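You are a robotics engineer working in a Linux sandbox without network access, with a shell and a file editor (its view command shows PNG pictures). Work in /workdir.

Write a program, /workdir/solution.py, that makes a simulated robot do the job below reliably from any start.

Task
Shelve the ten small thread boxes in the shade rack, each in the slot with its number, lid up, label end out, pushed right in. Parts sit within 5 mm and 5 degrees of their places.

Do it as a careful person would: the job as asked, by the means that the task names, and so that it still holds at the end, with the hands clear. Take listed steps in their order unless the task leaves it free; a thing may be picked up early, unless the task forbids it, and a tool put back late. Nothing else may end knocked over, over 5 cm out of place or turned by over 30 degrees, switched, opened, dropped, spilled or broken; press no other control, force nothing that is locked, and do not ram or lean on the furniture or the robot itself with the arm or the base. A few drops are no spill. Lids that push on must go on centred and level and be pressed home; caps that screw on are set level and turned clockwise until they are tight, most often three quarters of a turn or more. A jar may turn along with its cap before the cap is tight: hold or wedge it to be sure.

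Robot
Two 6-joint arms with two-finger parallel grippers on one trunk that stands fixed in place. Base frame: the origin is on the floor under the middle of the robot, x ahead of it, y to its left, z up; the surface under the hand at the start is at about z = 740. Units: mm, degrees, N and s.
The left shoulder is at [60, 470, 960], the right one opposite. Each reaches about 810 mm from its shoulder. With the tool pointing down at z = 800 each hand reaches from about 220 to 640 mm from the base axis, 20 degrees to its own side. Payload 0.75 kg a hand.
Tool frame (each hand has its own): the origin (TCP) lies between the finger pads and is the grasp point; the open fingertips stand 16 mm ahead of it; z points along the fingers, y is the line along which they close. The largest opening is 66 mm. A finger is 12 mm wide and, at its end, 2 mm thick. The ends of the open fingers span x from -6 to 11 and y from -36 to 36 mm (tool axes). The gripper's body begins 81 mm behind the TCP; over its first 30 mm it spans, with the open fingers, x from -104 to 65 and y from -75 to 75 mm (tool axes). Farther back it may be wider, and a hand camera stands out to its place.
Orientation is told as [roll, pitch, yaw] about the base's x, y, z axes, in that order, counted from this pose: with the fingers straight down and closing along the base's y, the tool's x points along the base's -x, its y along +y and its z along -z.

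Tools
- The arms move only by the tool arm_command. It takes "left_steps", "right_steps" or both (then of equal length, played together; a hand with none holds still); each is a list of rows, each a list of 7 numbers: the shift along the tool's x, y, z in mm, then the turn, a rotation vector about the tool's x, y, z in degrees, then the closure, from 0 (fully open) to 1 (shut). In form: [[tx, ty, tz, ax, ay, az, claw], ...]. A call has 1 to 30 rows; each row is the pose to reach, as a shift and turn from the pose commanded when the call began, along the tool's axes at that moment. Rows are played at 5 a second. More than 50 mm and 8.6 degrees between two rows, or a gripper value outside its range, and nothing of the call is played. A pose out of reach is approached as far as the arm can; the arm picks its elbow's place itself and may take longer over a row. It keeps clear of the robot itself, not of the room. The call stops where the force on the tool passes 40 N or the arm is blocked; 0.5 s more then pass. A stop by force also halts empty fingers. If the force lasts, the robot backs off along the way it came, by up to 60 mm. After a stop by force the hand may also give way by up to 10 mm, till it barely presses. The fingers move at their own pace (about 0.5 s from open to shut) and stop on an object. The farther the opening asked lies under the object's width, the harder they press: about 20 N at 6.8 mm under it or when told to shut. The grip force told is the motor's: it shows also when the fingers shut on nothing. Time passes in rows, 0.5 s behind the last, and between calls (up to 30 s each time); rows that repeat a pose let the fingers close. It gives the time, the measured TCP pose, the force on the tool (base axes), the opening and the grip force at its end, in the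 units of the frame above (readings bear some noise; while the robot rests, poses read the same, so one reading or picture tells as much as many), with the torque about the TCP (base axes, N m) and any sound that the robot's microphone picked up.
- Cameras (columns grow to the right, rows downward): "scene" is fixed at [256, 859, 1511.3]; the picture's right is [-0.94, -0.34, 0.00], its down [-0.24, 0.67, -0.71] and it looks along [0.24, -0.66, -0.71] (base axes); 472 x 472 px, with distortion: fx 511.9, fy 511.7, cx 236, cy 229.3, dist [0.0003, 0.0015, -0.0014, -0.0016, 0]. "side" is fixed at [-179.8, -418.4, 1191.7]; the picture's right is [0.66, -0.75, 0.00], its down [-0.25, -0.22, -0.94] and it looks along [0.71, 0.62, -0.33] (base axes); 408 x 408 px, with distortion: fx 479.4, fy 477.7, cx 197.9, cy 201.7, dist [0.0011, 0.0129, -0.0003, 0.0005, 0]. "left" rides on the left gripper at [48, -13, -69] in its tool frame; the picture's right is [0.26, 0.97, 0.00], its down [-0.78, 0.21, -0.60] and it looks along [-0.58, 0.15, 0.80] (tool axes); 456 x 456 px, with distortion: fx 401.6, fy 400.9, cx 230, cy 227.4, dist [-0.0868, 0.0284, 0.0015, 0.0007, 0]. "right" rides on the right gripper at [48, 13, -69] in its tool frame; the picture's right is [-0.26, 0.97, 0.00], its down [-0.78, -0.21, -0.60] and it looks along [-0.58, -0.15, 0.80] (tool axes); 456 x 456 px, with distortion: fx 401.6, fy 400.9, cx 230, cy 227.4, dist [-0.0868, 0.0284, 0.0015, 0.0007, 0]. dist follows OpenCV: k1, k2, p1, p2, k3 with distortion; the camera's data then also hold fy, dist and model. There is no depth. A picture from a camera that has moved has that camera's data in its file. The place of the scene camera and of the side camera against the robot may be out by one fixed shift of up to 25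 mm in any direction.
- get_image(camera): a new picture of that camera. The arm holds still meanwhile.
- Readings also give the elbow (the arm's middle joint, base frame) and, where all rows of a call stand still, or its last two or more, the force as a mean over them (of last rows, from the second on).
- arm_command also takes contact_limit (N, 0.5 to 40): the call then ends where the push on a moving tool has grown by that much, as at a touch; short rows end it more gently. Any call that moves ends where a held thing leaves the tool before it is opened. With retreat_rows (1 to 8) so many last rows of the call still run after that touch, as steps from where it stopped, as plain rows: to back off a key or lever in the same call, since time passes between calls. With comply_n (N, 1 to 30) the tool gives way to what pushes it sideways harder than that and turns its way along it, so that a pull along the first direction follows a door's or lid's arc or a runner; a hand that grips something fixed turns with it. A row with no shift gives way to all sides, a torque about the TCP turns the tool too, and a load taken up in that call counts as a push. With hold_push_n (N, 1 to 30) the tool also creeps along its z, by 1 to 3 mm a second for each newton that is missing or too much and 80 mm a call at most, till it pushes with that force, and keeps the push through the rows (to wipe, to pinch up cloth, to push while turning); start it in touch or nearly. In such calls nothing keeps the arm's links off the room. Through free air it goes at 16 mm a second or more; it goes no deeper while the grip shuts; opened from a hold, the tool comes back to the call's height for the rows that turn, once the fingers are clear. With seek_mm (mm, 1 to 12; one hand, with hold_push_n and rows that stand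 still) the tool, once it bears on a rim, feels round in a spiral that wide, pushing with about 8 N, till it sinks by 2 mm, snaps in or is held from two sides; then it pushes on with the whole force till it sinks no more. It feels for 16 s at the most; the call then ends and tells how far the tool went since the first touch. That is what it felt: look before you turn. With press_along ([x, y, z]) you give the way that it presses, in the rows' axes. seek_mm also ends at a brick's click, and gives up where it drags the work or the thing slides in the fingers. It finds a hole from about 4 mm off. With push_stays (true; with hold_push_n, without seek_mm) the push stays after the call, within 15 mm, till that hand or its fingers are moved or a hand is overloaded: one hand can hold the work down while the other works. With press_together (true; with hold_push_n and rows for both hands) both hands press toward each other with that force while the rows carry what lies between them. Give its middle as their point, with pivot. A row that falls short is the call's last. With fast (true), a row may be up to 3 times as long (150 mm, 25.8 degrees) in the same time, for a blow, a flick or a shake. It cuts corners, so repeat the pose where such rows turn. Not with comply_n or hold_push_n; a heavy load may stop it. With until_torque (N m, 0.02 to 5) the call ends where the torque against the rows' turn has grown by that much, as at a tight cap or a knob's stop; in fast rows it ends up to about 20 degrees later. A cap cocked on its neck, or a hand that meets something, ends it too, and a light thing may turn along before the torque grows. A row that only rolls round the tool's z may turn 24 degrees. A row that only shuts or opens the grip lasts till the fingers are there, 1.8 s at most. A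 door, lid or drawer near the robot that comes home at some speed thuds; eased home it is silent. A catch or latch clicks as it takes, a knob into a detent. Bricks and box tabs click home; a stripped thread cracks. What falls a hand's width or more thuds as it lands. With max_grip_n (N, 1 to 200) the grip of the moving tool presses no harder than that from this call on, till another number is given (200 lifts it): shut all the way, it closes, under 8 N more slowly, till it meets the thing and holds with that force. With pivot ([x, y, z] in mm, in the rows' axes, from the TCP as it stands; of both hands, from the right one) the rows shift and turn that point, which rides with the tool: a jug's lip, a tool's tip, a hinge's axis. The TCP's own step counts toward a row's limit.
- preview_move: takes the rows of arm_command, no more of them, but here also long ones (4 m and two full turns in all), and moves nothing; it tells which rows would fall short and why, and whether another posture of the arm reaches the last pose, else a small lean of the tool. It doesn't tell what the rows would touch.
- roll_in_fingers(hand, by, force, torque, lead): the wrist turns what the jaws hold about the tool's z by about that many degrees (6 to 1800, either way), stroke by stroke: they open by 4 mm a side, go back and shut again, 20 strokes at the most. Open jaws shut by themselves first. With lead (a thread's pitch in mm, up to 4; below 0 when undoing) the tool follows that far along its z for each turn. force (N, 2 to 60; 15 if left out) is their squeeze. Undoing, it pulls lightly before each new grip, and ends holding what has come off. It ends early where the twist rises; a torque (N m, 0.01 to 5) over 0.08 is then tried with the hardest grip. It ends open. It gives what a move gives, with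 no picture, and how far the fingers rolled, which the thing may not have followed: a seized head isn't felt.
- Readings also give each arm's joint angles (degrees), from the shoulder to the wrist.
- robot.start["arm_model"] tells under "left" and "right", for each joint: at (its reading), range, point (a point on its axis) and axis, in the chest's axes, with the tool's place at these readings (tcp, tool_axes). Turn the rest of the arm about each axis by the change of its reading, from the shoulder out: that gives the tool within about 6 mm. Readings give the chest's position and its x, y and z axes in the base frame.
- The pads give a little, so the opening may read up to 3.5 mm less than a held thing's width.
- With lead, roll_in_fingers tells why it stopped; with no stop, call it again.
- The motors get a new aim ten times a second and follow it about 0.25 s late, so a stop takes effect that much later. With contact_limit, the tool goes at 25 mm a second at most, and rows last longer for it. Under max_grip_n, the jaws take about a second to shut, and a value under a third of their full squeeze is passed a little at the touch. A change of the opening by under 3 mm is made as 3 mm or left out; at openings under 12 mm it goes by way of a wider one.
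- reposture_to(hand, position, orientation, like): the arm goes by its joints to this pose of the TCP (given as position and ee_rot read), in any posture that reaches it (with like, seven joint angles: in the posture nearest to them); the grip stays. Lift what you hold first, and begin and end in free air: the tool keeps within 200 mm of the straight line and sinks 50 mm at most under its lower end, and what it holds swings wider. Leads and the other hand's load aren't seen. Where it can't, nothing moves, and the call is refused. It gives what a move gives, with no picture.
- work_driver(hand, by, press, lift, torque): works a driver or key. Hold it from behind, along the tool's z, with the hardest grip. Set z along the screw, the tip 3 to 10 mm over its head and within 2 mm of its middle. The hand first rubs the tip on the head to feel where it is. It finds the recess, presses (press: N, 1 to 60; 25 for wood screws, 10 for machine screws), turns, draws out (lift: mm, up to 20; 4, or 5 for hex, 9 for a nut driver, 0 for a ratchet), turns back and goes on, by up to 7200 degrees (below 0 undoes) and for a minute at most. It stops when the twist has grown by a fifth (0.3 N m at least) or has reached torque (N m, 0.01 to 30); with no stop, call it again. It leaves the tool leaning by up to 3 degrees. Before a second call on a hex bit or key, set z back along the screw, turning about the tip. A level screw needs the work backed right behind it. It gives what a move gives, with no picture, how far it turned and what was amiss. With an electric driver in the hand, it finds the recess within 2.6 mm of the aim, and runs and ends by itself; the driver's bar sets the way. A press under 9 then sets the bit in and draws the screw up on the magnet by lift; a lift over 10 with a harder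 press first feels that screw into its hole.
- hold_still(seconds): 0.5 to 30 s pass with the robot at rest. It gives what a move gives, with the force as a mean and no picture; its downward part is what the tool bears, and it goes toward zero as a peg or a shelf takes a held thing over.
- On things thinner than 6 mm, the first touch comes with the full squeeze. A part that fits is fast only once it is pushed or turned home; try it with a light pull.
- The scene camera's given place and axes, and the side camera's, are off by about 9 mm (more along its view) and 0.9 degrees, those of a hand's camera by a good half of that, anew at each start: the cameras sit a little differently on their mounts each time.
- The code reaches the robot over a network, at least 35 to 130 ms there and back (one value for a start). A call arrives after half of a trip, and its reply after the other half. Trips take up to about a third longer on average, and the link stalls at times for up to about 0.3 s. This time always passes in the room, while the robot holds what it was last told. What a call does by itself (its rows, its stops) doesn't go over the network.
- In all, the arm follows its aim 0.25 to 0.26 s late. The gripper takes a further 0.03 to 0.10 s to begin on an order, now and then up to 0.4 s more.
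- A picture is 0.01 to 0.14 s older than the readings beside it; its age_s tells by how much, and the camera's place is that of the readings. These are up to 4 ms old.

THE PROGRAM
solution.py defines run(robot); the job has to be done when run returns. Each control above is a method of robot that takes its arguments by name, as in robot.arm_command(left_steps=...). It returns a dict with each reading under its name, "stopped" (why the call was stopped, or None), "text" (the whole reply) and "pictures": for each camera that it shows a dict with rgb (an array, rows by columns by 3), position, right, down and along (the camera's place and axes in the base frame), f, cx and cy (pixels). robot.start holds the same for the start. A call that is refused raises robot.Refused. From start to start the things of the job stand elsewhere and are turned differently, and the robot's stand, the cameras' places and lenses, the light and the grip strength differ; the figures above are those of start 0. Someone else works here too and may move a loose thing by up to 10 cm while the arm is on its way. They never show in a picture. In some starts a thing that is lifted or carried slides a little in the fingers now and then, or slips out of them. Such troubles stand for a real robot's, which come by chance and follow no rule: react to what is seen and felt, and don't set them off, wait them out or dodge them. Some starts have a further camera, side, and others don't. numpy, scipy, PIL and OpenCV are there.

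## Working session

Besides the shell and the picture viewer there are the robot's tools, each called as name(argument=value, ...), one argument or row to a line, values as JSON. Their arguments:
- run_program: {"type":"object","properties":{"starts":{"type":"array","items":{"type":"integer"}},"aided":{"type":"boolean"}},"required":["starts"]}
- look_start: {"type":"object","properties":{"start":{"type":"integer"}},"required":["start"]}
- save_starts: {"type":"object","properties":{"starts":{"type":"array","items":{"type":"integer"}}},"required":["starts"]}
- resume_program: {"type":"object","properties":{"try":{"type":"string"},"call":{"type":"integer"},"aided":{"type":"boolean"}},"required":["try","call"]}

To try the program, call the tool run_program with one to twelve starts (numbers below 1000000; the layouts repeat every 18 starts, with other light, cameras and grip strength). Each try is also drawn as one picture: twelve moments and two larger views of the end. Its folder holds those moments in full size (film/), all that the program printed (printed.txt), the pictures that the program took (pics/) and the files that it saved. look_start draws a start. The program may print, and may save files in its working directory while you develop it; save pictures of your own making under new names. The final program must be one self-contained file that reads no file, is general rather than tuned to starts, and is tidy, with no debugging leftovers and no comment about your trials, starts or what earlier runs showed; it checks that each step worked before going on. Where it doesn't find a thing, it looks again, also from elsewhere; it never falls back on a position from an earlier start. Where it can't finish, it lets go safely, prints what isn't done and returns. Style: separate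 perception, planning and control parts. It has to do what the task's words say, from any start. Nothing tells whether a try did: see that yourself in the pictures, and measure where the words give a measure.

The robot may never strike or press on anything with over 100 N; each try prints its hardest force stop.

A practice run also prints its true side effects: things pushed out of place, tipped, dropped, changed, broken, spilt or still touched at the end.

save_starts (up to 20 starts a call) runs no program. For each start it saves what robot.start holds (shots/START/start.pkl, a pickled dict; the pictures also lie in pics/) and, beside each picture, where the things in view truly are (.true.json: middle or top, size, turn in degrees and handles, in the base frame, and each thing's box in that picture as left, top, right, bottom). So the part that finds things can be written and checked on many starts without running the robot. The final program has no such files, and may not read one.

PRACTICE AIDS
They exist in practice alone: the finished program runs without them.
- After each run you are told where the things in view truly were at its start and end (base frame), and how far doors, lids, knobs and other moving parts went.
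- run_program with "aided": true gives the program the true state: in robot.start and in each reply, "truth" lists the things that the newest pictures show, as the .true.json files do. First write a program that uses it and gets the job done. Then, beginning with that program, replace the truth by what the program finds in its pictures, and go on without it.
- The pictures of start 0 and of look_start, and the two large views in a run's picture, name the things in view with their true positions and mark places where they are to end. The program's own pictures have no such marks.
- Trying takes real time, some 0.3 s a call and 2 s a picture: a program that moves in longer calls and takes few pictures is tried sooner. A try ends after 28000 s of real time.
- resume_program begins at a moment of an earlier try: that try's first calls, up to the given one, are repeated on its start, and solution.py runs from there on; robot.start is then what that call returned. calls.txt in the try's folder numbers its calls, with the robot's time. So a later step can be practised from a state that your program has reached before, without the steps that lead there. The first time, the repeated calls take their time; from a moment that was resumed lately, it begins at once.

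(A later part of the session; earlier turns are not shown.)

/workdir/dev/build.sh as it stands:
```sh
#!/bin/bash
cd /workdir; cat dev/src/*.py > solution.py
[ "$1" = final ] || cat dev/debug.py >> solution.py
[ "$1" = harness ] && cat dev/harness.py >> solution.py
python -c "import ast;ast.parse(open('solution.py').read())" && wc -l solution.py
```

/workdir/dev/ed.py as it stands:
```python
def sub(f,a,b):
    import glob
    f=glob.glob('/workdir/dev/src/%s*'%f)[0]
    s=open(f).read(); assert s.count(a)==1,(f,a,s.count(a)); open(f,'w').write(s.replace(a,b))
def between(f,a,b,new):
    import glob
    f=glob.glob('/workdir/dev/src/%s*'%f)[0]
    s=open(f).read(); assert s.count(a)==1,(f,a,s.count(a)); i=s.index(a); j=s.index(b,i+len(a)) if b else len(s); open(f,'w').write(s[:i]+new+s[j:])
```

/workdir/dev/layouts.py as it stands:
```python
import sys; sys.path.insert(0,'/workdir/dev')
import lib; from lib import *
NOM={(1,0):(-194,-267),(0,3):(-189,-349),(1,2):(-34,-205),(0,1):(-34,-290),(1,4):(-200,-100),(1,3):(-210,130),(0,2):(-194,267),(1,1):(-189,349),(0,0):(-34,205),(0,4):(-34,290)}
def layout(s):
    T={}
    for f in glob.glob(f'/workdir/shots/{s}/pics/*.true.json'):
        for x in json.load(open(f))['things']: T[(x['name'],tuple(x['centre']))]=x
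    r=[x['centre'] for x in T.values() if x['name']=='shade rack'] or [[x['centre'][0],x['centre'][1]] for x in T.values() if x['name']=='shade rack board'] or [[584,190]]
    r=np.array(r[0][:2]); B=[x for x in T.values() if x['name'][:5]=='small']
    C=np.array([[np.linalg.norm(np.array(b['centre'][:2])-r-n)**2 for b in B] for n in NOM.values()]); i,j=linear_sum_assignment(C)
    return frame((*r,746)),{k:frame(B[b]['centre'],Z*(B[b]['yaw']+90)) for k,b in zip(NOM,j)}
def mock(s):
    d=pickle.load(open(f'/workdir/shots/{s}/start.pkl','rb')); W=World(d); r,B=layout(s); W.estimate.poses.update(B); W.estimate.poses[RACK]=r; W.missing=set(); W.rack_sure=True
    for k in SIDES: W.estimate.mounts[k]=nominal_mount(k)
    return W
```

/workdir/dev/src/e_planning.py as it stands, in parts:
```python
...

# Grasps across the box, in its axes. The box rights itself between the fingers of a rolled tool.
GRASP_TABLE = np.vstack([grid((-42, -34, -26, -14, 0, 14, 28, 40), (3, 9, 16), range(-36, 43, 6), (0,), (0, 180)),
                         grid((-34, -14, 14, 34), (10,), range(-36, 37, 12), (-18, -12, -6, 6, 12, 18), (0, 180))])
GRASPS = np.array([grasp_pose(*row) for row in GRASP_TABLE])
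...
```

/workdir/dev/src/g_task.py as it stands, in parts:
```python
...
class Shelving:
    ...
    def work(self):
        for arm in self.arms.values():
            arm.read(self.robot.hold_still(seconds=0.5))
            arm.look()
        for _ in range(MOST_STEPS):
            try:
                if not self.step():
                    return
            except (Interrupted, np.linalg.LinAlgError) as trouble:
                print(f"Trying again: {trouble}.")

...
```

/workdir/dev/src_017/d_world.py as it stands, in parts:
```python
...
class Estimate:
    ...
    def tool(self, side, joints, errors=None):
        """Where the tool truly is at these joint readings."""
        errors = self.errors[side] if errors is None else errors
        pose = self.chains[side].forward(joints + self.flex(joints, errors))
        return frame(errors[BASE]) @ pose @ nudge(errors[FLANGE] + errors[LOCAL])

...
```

```bash
cd /workdir/dev; export OMP_NUM_THREADS=1 OPENBLAS_NUM_THREADS=1; pkill -f mv3.py; python - <<'E'
from ed import *
sub('e','(-18, -12, -6, 6, 12, 18)','(-12, -6, 6, 12)')
sub('e','# Grasps across the box, in its axes. The box rights itself between the fingers of a rolled tool.','# Grasps across the box, in its axes. Between the fingers of a slightly rolled tool, the box rolls along.')
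E
cat src/c_*.py
```

```text
# ======================================================================================
# Perception: pictures in, poses in the camera's axes out
# ======================================================================================

CREAM = np.array([1.0, 0.88, 0.66], np.float32)
BLOOM = 0.37  # pixels by which a bright area spreads over its edge


def sample(image, pixels):
    flat = np.asarray(pixels, np.float32).reshape(-1, 2)
    if not len(flat):
        return np.zeros(np.shape(pixels)[:-1] + image.shape[2:], np.float32)
    places = np.resize(flat, (-(-len(flat) // 256), 256, 2))
    values = cv2.remap(image, places, None, cv2.INTER_LINEAR, borderMode=cv2.BORDER_REPLICATE)
    return values.reshape((-1,) + image.shape[2:])[:len(flat)].reshape(np.shape(pixels)[:-1] + image.shape[2:])


class View:
    """One picture with its lens, and what stands in the way of its sight."""

    def __init__(self, picture):
        self.rgb = np.asarray(picture["rgb"], np.float32)
        self.pale = (self.rgb / CREAM).min(2)
        smooth = cv2.GaussianBlur(self.pale, (0, 0), 1.5)
        self.gradient = np.dstack([cv2.Sobel(smooth, -1, 1, 0), cv2.Sobel(smooth, -1, 0, 1)]) / 8
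        self.gradient /= np.linalg.norm(self.gradient, axis=2, keepdims=True) + 3
        self.focal = np.array([picture["f"], picture.get("fy", picture["f"])], float)
        self.centre = np.array([picture["cx"], picture["cy"]], float)
        self.lens = np.asarray(picture.get("dist", np.zeros(5)), float)
        self.told = frame(picture["position"])
        axes = np.array([picture["right"], picture["down"], picture["along"]]).T
        self.told[:3, :3] = Rotation.from_matrix(axes).as_matrix()
        self.free = np.zeros(self.pale.shape, np.float32)
        self.free[3:-3, 3:-3] = 1

    def pixels(self, points):
        depth = np.maximum(points[..., 2], 1.0)
        x, y = (np.clip(points[..., axis] / depth, -1.6, 1.6) for axis in (0, 1))
        k1, k2, p1, p2, k3 = self.lens
        r2 = x * x + y * y
        radial = 1 + r2 * (k1 + r2 * (k2 + r2 * k3))
        bent = (x * radial + 2 * p1 * x * y + p2 * (r2 + 2 * x * x),
                y * radial + 2 * p2 * x * y + p1 * (r2 + 2 * y * y))
        return np.stack(bent, -1) * self.focal + self.centre

    def rays(self, pixels):
        matrix = np.array([[self.focal[0], 0, self.centre[0]], [0, self.focal[1], self.centre[1]], [0, 0, 1]])
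        flat = cv2.undistortPoints(np.asarray(pixels, float).reshape(-1, 1, 2), matrix, self.lens)[:, 0]
        return np.c_[flat, np.ones(len(flat))]

    def mask_fingers(self, tool, opening):
        for side in (-1, 1):
            root_near, tip_near, tip_inner, tip_far, root_far = finger_corners(opening, side)
            ends = [tip_near + (root_near - tip_near) * 1.6, tip_far + (root_far - tip_far) * 1.4]
            behind = ends[1] + (25, side * 25, 0)
            outline = self.pixels(apply(tool, [ends[0], tip_near, tip_inner, tip_far, ends[1], behind]))
            hull = cv2.convexHull(np.round(outline).astype(np.int32))
            cv2.fillConvexPoly(self.free, hull, 0)
            cv2.polylines(self.free, [hull], True, 0, 7)

    def shows(self, points, blocks=()):
        """Which points, in the camera's axes, are in plain sight."""
        seen = (points[:, 2] > 15) & (sample(self.free, self.pixels(points)) > 0.99)
        for block in blocks:
            seen &= ~block.hides(np.zeros(3), points)
        return seen

    def colour(self, points, blocks=()):
        """The median colour of the visible points, or None if too few show."""
        points = points[self.shows(points, blocks)]
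        return np.median(sample(self.rgb, self.pixels(points)), axis=0) if len(points) >= 4 else None


@dataclass
class Fit:
    pose: np.ndarray
    information: np.ndarray
    expected: np.ndarray
    found: np.ndarray
    label_evidence: float = 0.0

    def share(self, part=slice(None), least=1):
        """How many of the edge samples that should show were found."""
        return self.found[part].sum() / max(self.expected[part].sum(), least)

    def turned(self):
        """The same sighting of a box, with its ends swapped."""
        swap = adjoint(HALF_TURN)
        return Fit(self.pose @ HALF_TURN, swap @ self.information @ swap, self.expected, self.found,
                   -self.label_evidence)

    def missed(self):
        return int(self.expected.sum() - self.found.sum())

    def merit(self):
        return int(self.found.sum()) - self.missed()


def project_edges(view, pose, edges, blocks):
    """Pixels, normals toward the brighter side and visibility of edge samples."""
    points = apply(pose, edges[:, :3])
    pixels = view.pixels(points)
    tangent = view.pixels(apply(pose, edges[:, :3] + 0.2 * edges[:, 6:9])) - pixels
    bright = view.pixels(apply(pose, edges[:, :3] + 0.2 * edges[:, 3:6])) - pixels
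    normals = unit(np.c_[-tangent[:, 1], tangent[:, 0]])
    normals[(normals * bright).sum(1) < 0] *= -1
    sight = unit(inverse(pose)[:3, 3] - edges[:, :3])
    facing = np.maximum((sight * edges[:, 9:12]).sum(1), (sight * edges[:, 12:15]).sum(1)) > 0.13
    return pixels, normals, (facing | ~edges[:, 9:12].any(1)) & view.shows(points, blocks)


def search_edges(view, pixels, normals, signed, radius, magnification):
    """The offset of the best edge along each normal, and whether there is one. Near edges are the more blurred."""
    steps = np.arange(-radius - 6.25, radius + 6.3, 0.5)
    line = pixels[:, None] + steps[None, :, None] * normals[:, None]
    across = np.c_[-normals[:, 1], normals[:, 0]][:, None]
    colours = sum(sample(view.rgb, line + k * across) for k in (-1, 0, 1)) / 3
    colours[signed] = (colours[signed] / CREAM).min(2, keepdims=True)
    sums = np.cumsum(colours, axis=1)
    rows, middles = np.arange(len(pixels))[:, None], np.arange(12, len(steps) - 13)
    widths = np.clip(2.6 + magnification, 4, 12).astype(int)[:, None]
    inside = (sums[rows, middles + widths] - sums[rows, middles]) / widths[..., None]
    rise = inside - (sums[rows, middles] - sums[rows, middles - widths]) / widths[..., None]
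    rise = np.where(signed[:, None], rise[..., 0], np.abs(rise).max(2))
    steps, rows = steps[middles] + 0.25, rows[:, 0]
    best = 1 + np.argmax(rise[:, 1:-1] * (1 - 0.5 * (steps[1:-1] / radius) ** 2), axis=1)
    for _ in range(2):
        best = np.clip(best + np.argmax([rise[rows, best + k] for k in (-1, 0, 1)], axis=0) - 1, 1, len(steps) - 2)
    before, peak, after = rise[rows, best - 1], rise[rows, best], rise[rows, best + 1]
    clear = (peak >= np.maximum(before, after)) & (peak > 3.5 + 0.07 * inside[rows, best].min(1))
    refinement = 0.25 * (before - after) / np.minimum(before - 2 * peak + after, -1e-6)
    return steps[best] + refinement + BLOOM * signed, clear


def align(view, pose, edges, prior, covariance, radii, blocks=()):
    """Pulls a model's edges onto the picture's, held near the prior pose by its covariance."""
    stiffness, signed = np.linalg.inv(covariance), edges[:, 15] > 0
    information, found, expected = np.zeros((6, 6)), np.zeros(len(edges), bool), np.zeros(len(edges), bool)
    for radius in radii:
        pixels, normals, expected = project_edges(view, pose, edges, blocks)
        magnification = view.focal[0] / np.maximum(apply(pose, edges[:, :3])[:, 2], 1)
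        offsets, clear = search_edges(view, pixels[expected], normals[expected], signed[expected], radius + 0.5,
                                      magnification[expected])
        used = np.flatnonzero(expected)[clear]
        found = np.zeros(len(edges), bool)
        if len(used) < 6:
            return Fit(pose, np.zeros((6, 6)), expected, found)
        model, normals = edges[used, :3], normals[used]
        targets = pixels[used] + offsets[clear, None] * normals
        noise = np.where(signed, 0.55 + 0.1 * magnification, 0.9 + 0.4 * magnification)[used]
        for step in range(4):
            points = apply(pose, model)
            misses = ((targets - view.pixels(points)) * normals).sum(1)
            slope = normals * view.focal / points[:, 2:]
            slope = np.c_[slope, -(slope * points[:, :2]).sum(1) / points[:, 2]] @ pose[:3, :3]
            jacobian = np.c_[slope, np.cross(model, slope) * RAD]
            scale = np.maximum(noise, radius / (2 + 1.5 * step))
            weights = 1 / (noise * (1 + (misses / scale) ** 2)) ** 2
            information = jacobian.T @ (jacobian * weights[:, None])
            pull = jacobian.T @ (weights * misses) + stiffness @ twist(inverse(pose) @ prior)
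            pose = pose @ nudge(np.linalg.solve(information + stiffness, pull))
        found[used[np.abs(misses) < 1.6 * noise]] = True
    return Fit(pose, information, expected, found)


def slide_onto_edges(view, guesses, edges, reach, blocks=()):
    """Turns the line of sight to each guessed pose, by up to reach pixels, to where it meets the most edges.

    Gives the poses so found, the best first.
    """
    gradient = np.pad(view.gradient, ((reach, reach), (reach, reach), (0, 0)))
    matches, size = [], 2 * reach + 1
    for guess in guesses:
        pixels, normals, seen = project_edges(view, guess, edges, blocks)
        scores = np.zeros((size, size), np.float32)
        for (column, row), normal in zip(np.round(pixels[seen]).astype(int), normals[seen].astype(np.float32)):
            scores += gradient[row:row + size, column:column + size] @ normal
        row, column = np.unravel_index(scores.argmax(), scores.shape)
        if seen.any():
            middle = pixels[seen].mean(0)
            old, new = view.rays([middle, middle + (column - reach, row - reach)])
            guess = frame(rotation=np.cross(unit(old), unit(new)) / RAD) @ guess
        matches.append((scores.max() - 0.4 * seen.sum(), guess))
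    return [pose for _, pose in sorted(matches, key=lambda match: -match[0])]


def camera_spread(pose, shift, turn):
    """The covariance, in a thing's axes, that comes of not knowing where the camera is."""
    mapping = adjoint(inverse(pose))
    return mapping @ spread(*[shift] * 3, *[turn] * 3) @ mapping.T


def fit_fingers(view, tool, opening):
    """The tool's pose as the camera sees it."""
    edges = finger_edges(opening)
    fits = []
    for depth in range(-30, 31, 3):
        guesses = [frame((x, y, depth)) @ tool for x, y in itertools.product((-8, 0, 8), repeat=2)]
        pose = slide_onto_edges(view, guesses, edges, 28)[0]
        fits.append(align(view, pose, edges, tool, camera_spread(tool, 8.0, 0.4), (12, 8, 5, 3, 2, 2)))
    return max(fits, key=lambda fit: fit.share(least=50))


def find_ovals(view, camera, lean=(0, 0, 0)):
    """Rough poses, in the camera's axes, of the boxes whose lid leans about like this and shows its whole oval."""
    smooth = cv2.GaussianBlur(view.pale, (0, 0), 0.7)
    axes = inverse(camera) @ frame(camera[:3, 3], lean)
    groups = []
    for threshold in np.geomspace(70, 245, 16):
        contours, _ = cv2.findContours((smooth > threshold).astype(np.uint8), cv2.RETR_LIST, cv2.CHAIN_APPROX_NONE)
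        for contour in contours:
            if len(contour) < 50 or cv2.contourArea(contour, oriented=True) > -150:
                continue
            pose = oval_pose(view.rays(contour) @ axes[:3, :3])
            if pose is not None and -45 < (camera @ axes @ pose)[2, 3] - BOARD_Z < 200:
                sight = unit(pose[:3, 3])
                group = next((members for way, members in groups if np.linalg.norm(way - sight) < 0.04), None)
                groups.append((sight, [pose])) if group is None else group.append(pose)
    return [axes @ members[len(members) // 2] for _, members in groups]


def oval_pose(rays):
    """The level box whose oval has this outline as seen from the origin, if there is one."""
    if rays[:, 2].max() > -0.2:
        return None
    ground = rays[:, :2] / -rays[:, 2:]
    middle, axes, angle = cv2.fitEllipse((ground * 1000).astype(np.float32))
    middle, axes = np.array(middle) / 1000, np.array(axes) / 2000
    if not 1.65 < axes[1] / max(axes[0], 1e-6) < 2.7:
        return None
    local = (ground - middle) @ frame(rotation=(0, 0, angle))[:2, :2] / axes
    if np.quantile(np.abs(np.linalg.norm(local, axis=1) - 1), 0.9) > 0.085:
        return None
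    depth = math.sqrt(OVAL_HALF.prod() / axes.prod())
    return frame((*middle * depth, -depth - BOX_HALF[2]), (0, 0, wrap(angle + 90)))


def search_reach(view, pose, points, covariance):
    """How many pixels from their expected places these points of a thing may show."""
    pixels = view.pixels(apply(pose, points))
    factor = np.linalg.cholesky(covariance + 1e-6 * np.eye(6))
    variance = sum(((view.pixels(apply(pose @ nudge(step), points)) - pixels) ** 2).sum(1) for step in factor.T)
    return int(np.clip(2.5 * math.sqrt(np.median(variance)) + 3, 5, 45))


def track(view, guess, covariance, guide, edges, blocks):
    """Fits a model near its expected pose; the guide edges, which are the clearest, lead the way."""
    seen = project_edges(view, guess, guide, blocks)[2]
    if seen.sum() < 18:
        return None
    leeway = 4 * covariance + spread(1.5, 1.5, 1.5, 0.7, 0.7, 0.7)
    pose, = slide_onto_edges(view, [guess], guide, search_reach(view, guess, guide[seen, :3], covariance), blocks)
    pose = align(view, pose, guide, guess, leeway, (9, 6, 4), blocks).pose
    return align(view, pose, edges, guess, leeway, (6, 4, 3, 2), blocks)


def track_rack(view, guess, covariance, blocks):
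    fit = track(view, guess, covariance, RACK_EDGES, RACK_EDGES, blocks)
    return fit if fit and fit.share(least=30) > 0.68 else None


def faces_camera(pose, least_angle):
    """Whether a box's lid is seen from at least this far above."""
    return unit(inverse(pose)[:3, 3] - Z * BOX_HALF[2])[2] > math.sin(least_angle * RAD)


def judge_box(fit, outline=0.45, bare=False):
    """Passes a fit that rests on enough of the box's print or, if bare, on nearly all that should show of the box.

    Notes whether the label end is borne out.
    """
    if fit is None or fit.share(OUTLINE, 10) < outline:
        return None
    printed = max(fit.share(OVAL, 24), fit.share(LABEL, 24), fit.share(PRINT, 32)) >= 0.8
    if not (printed or bare and fit.share(least=24) >= 0.8):
        return None
    if fit.expected[LABEL].sum() >= 20:
        fit.label_evidence = 2 * fit.share(LABEL) - 1.1
    return fit


def track_box(view, guess, covariance, blocks, bare=False):
    fit = judge_box(track(view, guess, covariance, BOX_EDGES[PRINT], BOX_EDGES, blocks), bare=bare)
    if fit is None and bare:
        return judge_box(track(view, guess, covariance, BOX_EDGES, BOX_EDGES, blocks), bare=True)
    return fit


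def fit_new_box(view, guess, blocks):
    """Fits a box to an oval, unless that lies on one of the blocks."""
    if not (faces_camera(guess, 16) and view.shows(1.08 * apply(guess, [Z * BOX_HALF[2]]), blocks).all()):
        return None
    leeway = spread(10, 10, 15, 6, 6, 6)
    pose = align(view, guess, OVAL_EDGES, guess, leeway, (4, 3, 2)).pose
    if lettering_bias(view, pose) < 0:
        pose, guess = pose @ HALF_TURN, guess @ HALF_TURN
    return judge_box(align(view, pose, BOX_EDGES, guess, leeway, (7, 5, 3, 2), blocks), outline=0.55)


def slide_in_fingers(view, tool, held, edges):
    """Shifts and swings a held box in the plane of the pads to where its edges meet the picture's.

    Gives the best pose for each swing, the best first.
    """
    shifts = grid(np.arange(-20, 30, 1.5), (0,), np.arange(-12, 34, 1.5))
    signed, matches = edges[:, 15] > 0, []
    for swing in range(-44, 45, 2):
        pose = tool @ frame(rotation=Y * swing) @ held
        points = apply(pose, edges[:, :3]) + (shifts @ tool[:3, :3].T)[:, None]
        bright, first, second = (edges[:, column:column + 3] @ pose[:3, :3].T for column in (3, 9, 12))
        facing = np.minimum((unit(points) * first).sum(-1), (unit(points) * second).sum(-1)) < -0.13
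        inside, outside = view.pixels(points + 1.1 * bright), view.pixels(points - 1.1 * bright)
        rise = np.tanh((sample(view.pale, inside) - sample(view.pale, outside)) / 18)
        seen = facing & (sample(view.free, inside) > 0.99)
        scores = (seen * (np.where(signed, rise, np.abs(rise)) - 0.35)).sum(1)
        matches.append((scores.max(), tool @ frame(shifts[scores.argmax()], Y * swing) @ held))
    return [pose for _, pose in sorted(matches, key=lambda match: -match[0])]


def fit_held_box(view, tool, held, blocks):
    """Finds the box between the fingers, where it may have slid and swung since it was last seen."""
    mapping = adjoint(inverse(held))
    covariance = mapping @ spread(3, 0.7, 3, 1.2, 2.5, 1.2) @ mapping.T
    bare = not faces_camera(tool @ held, 14)
    guide = BOX_EDGES if bare else BOX_EDGES[PRINT]
    near = judge_box(track(view, tool @ held, covariance, guide, BOX_EDGES, blocks), 0.3, bare)
    if near and near.share() > 0.85:
        return near
    guesses = slide_in_fingers(view, tool, held, BOX_EDGES[::2])[:10]
    if bare:
        guesses += [tool @ frame(rotation=turn) @ held for turn in grid((-8, 0, 8), (-6, 0, 6), (-8, 0, 8))]
    leeway, best, merit = spread(20, 20, 20, 10, 10, 10), near, near.merit() + 14 if near else -np.inf
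    for pose, radii in itertools.product(guesses, ((9, 6, 4, 3, 2), (20, 15, 12, 9, 6, 4, 3, 2))):
        fit = judge_box(align(view, pose, BOX_EDGES, pose, leeway, radii, blocks), bare=bare)
        if fit and pinched(inverse(tool) @ fit.pose) and fit.merit() > merit:
            best, merit = fit, fit.merit()
    return best


def colour_distance(misses):
    """The size of differences between colours, as logarithms; brightness counts half."""
    return np.linalg.norm(misses - 0.5 * misses.mean(-1, keepdims=True), axis=-1)


def find_patches(view, camera, shade, blocks):
    """The middles, in the base frame, of the largest patches of this colour that lie about the board."""
    spots = np.r_[camera[:2, 3], BOARD_Z + BOX_HALF[2]] + 5 * grid(range(-70, 70), range(-70, 70), (0,))
    points = apply(inverse(camera), spots)
    misses = np.log(sample(view.rgb, view.pixels(points)) + 8) - shade
    distance = np.min([colour_distance(misses + shadow) for shadow in (0, 0.3, 0.6)], axis=0)
    seen = view.shows(points, [Block(block.pose, block.half + 5) for block in blocks])
    match = (np.exp(-np.square(distance / 0.2)) * seen).reshape(140, 140)
    density = (cv2.GaussianBlur(match, (0, 0), 8) - cv2.GaussianBlur(match, (0, 0), 16)).ravel()
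    patches = []
    while density.max() > 0.04 and len(patches) < 4:
        patches.append(spots[density.argmax()])
        density[np.linalg.norm(spots - patches[-1], axis=1) < 50] = 0
    return patches


def fit_tumbled_box(view, camera, spot, rest, blocks):
    """Fits a box that rests about like this near a spot. Gives a fit for each way round that it may be."""
    lean, mapping = 1.0 if np.abs(rest[2, :3]).max() > 0.99 else 10.0, adjoint(inverse(rest))
    leeway = mapping @ spread(25, 25, 2 + lean, lean, lean, 15) @ mapping.T
    spot = spot + (camera[:3, 3] - spot) * rest[2, 3] / (camera[2, 3] - spot[2]) * (X + Y)
    guesses = [inverse(camera) @ frame(spot, Z * yaw) @ rest for yaw in range(0, 180, 10)]
    fits = []
    for guess in slide_onto_edges(view, guesses, BOX_EDGES[OUTLINE], 36, blocks)[:3]:
        guess = inverse(camera) @ level(camera @ guess @ inverse(rest), spot[2]) @ rest
        fits.append((align(view, guess, BOX_EDGES[OUTLINE], guess, leeway, (12, 9, 7, 5, 3), blocks), guess))
    best, guess = max(fits, key=lambda pair: pair[0].merit())
    fits = [align(view, best.pose @ turn, BOX_EDGES, guess @ turn, adjoint(turn) @ leeway @ adjoint(turn).T,
                  (5, 3, 2), blocks) for turn in HALF_TURNS]
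    return [judge_box(fit, bare=True) for fit in fits]


def find_tumbled_boxes(view, camera, shade, blocks):
    """Fits of boxes that may lie anyhow, led by leaning ovals and by patches of one colour."""
    leans = grid(range(-45, 46, 15), range(-45, 46, 15), (0,))
    fits = [fit_new_box(view, pose, blocks) for lean in leans for pose in find_ovals(view, camera, lean)]
    for spot, rest in itertools.product(find_patches(view, camera, shade, blocks), RESTS):
        fits += fit_tumbled_box(view, camera, spot, rest, blocks)
    return [fit for fit in fits if fit and fit.share(OUTLINE) > 0.8 and fit.found.sum() >= 44]


def pinched(held):
    """Whether a box at this pose in the tool's axes lies between the fingers."""
    return abs(held[1, 3]) < 6 and np.abs(held[1, 1:3]).max() > math.cos(16 * RAD)


def find_rack(view, camera, tier):
    """Looks for a tier's row of labels in a plan view. Gives the fit, and whether it is sure to the slot."""
    cell, corner, height = 2.0, camera[:2, 3] - 600, BOARD_Z + SHELF_TOP[tier]
    points = apply(inverse(camera), np.c_[corner + grid(range(600), range(600)) * cell, np.full(360000, height)])
    seen = view.shows(points).reshape(600, 600).astype(np.float32)
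    plan = np.log(sample(view.rgb.min(2), view.pixels(points)) + 20).reshape(600, 600)
    plan = seen * (plan - cv2.blur(plan * seen, (25, 25)) / (cv2.blur(seen, (25, 25)) + 1e-3))
    middle = frame((SHELF_FRONT[tier] + 13.25, 0, SHELF_TOP[tier]))
    matches = []
    scales = 1 + np.arange(-24, 25, 8) / (camera[2, 3] - height)
    for yaw, scale in itertools.product(range(-32, 33, 4), scales):
        x, y = (grid(range(-55, 56), range(-85, 86)) * cell / scale @ frame(rotation=(0, 0, yaw))[:2, :2]).T
        strip = (np.abs(x) < 14) & (np.abs(y) < 2.5 * SLOT_PITCH + 8)
        label = (np.abs(x) < 10) & (np.abs(y) < 2.5 * SLOT_PITCH) & (np.abs((y + 28) % SLOT_PITCH - 28) < 24)
        pattern = (label - strip * label.sum() / strip.sum()).reshape(111, 171).astype(np.float32)
        scores = cv2.filter2D(plan, -1, pattern) / scale
        place = corner + cell * np.array(np.unravel_index(scores.argmax(), scores.shape))
        place = camera[:3, 3] + (np.r_[place, height] - camera[:3, 3]) / scale
        matches.append((scores.max(), inverse(camera) @ frame(place, (0, 0, yaw)) @ inverse(middle)))
    matches.sort(key=lambda match: -match[0])
    guesses = [match @ middle @ frame(rotation=turn) @ inverse(middle)
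               for _, match in matches[:12] for turn in grid((-4, 0, 4), (-4, 0, 4), (-1.5, 1.5))]
    pose = slide_onto_edges(view, guesses, RACK_EDGES[::2], 28)[0]
    leeway = spread(20, 20, 20, 5, 5, 5)
    pose = align(view, pose, RACK_EDGES, pose, leeway, (10, 8, 6, 4, 3)).pose
    shifted = [pose @ frame(Y * SLOT_PITCH * step) for step in range(-3, 4)]
    fits = sorted((align(view, pose, RACK_EDGES, pose, leeway, (6, 4, 3, 2, 2)) for pose in shifted),
                  key=Fit.merit, reverse=True)
    if fits[0].share(least=300) < 0.55:
        return None, False
    return fits[0], fits[0].merit() > fits[1].merit() + 40 and fits[0].expected.mean() > 0.85


def tint(view, pose, coloured, neutral, blocks):
    """A print's colour against the pale print beside it, as logarithms; light and camera cancel."""
    colours = [view.colour(apply(pose, points), blocks) for points in (coloured, neutral)]
    return None if colours[0] is None or colours[1] is None else np.log((colours[0] + 8) / (colours[1] + 8))


def swatch_tint(view, rack, slot, blocks=()):
    coloured = grid((10, 13, 16), (11, 14, 17), (0,))
    neutral = np.vstack([grid((9, 13, 17), (4.5,), (0,)), grid((13,), (-21.5,), (0,))])
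    return tint(view, rack @ frame(slot_origin(slot)), coloured, neutral, blocks)


def lid_tint(view, pose, blocks=()):
    coloured = grid((-32, -27, -22, 22, 27, 32), (-19.5, -17.5, 17.5, 19.5), BOX_HALF[2:])
    return tint(view, pose, coloured, OVAL_GROUND, blocks) if faces_camera(pose, 7) else None


def rim_colours(view, camera, pose, blocks):
    """Colours, as logarithms, from round the rim of the face of a box that is turned up the most."""
    upward = (camera @ pose)[2, :3]
    axis = np.abs(upward).argmax()
    reach = np.delete(BOX_HALF, axis) - 3.5
    points = apply(pose, np.insert(shell(-reach, reach, 8), axis, np.sign(upward[axis]) * BOX_HALF[axis], axis=1))
    return np.log(sample(view.rgb, view.pixels(points[view.shows(points, blocks)])) + 8)


def lettering_bias(view, pose, blocks=()):
    """Above zero if the name's tall letters lie toward the label end, as they do on a box."""
    points = grid(np.arange(-24, 24.1, 0.75), np.arange(-8.5, 8.6, 0.5), BOX_HALF[2:])
    if not (faces_camera(pose, 7) and view.shows(apply(pose, points), blocks).all()):
        return 0.0
    shade = sample(view.rgb[..., 0], view.pixels(apply(pose, points))).reshape(65, 35)
    ink = np.clip(0.93 - shade / (np.quantile(shade, 0.85, axis=1)[:, None] + 1), 0, None).ravel()
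    weight = ink * np.clip(np.abs(points[:, 1]) - 2.5, 0, 3)
    return float(-(weight * np.sign(points[:, 0])).sum() / (weight.sum() + 5))
```

```bash
cd /workdir/dev; export OMP_NUM_THREADS=1 OPENBLAS_NUM_THREADS=1; (nohup python mv3.py "list(range(18))+list(range(180,400))" > /tmp/m0.txt 2>&1 &) ; (nohup python mv3.py "list(range(400,600))" > /tmp/m1.txt 2>&1 &); sleep 575; cat /tmp/m0.txt | head -20 | cut -c1-150
```

```text
0 0 OK 13 [584. 190.] (1, 3) [-213.  110.  -65.] 22s
1 1 OK 11 [584. 290.] (0, 4) [-23. 323.  84.] 15s
2 2 OK 13 [584. 190.] (1, 3) [-244.  132.    7.] 22s
3 3 OK 14 [634. 240.] (1, 3) [-232.  110.  -95.] 24s
4 4 OK 15 [584. 290.] (1, 2) [ -55. -221.  -93.] 27s
5 5 OK 14 [534. 240.] (1, 1) [-189.  349.    1.] 21s
6 6 OK 13 [584. 240.] (0, 4) [-22. 320.  16.] 15s
7 7 OK 13 [584. 190.] (1, 4) [-130.  -98.  -84.] 21s
8 8 OK 15 [534. 140.] (1, 2) [ -34. -205.   -1.] 35s
9 9 OK 11 [584. 290.] (0, 4) [-34. 290.   1.] 10s
10 10 OK 12 [584. 240.] (1, 2) [ -34. -205.   -1.] 15s
11 11 OK 14 [584. 190.] (0, 1) [ -75. -325.  105.] 25s
12 12 OK 17 [584. 140.] (1, 1) [-132.  360.   -5.] 48s
13 13 OK 13 [584. 240.] (1, 3) [-253.  123.   85.] 17s
14 14 OK 15 [584. 190.] (0, 1) [ -34. -290.    1.] 24s r12R:67
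15 15 OK 13 [534. 240.] (1, 4) [-198. -130. -173.] 18s
16 16 OK 14 [534. 240.] (1, 0) [-194. -267.    0.] 25s
17 17 OK 13 [584. 190.] (1, 2) [ -34. -205.   -1.] 22s
180 0 OK 13 [584. 190.] (0, 2) [-258.  256.    0.] 20s
181 1 OK 12 [584. 290.] (1, 1) [-196.  357.   -7.] 18s
```

```bash
cd /workdir/dev; python - <<'E'
from ed import *
sub('g','except (Interrupted, np.linalg.LinAlgError) as trouble:','except (Interrupted, ValueError) as trouble:')
E
rm -rf src_020; cp -r src src_020; ./build.sh
```

```text
2258 solution.py
```

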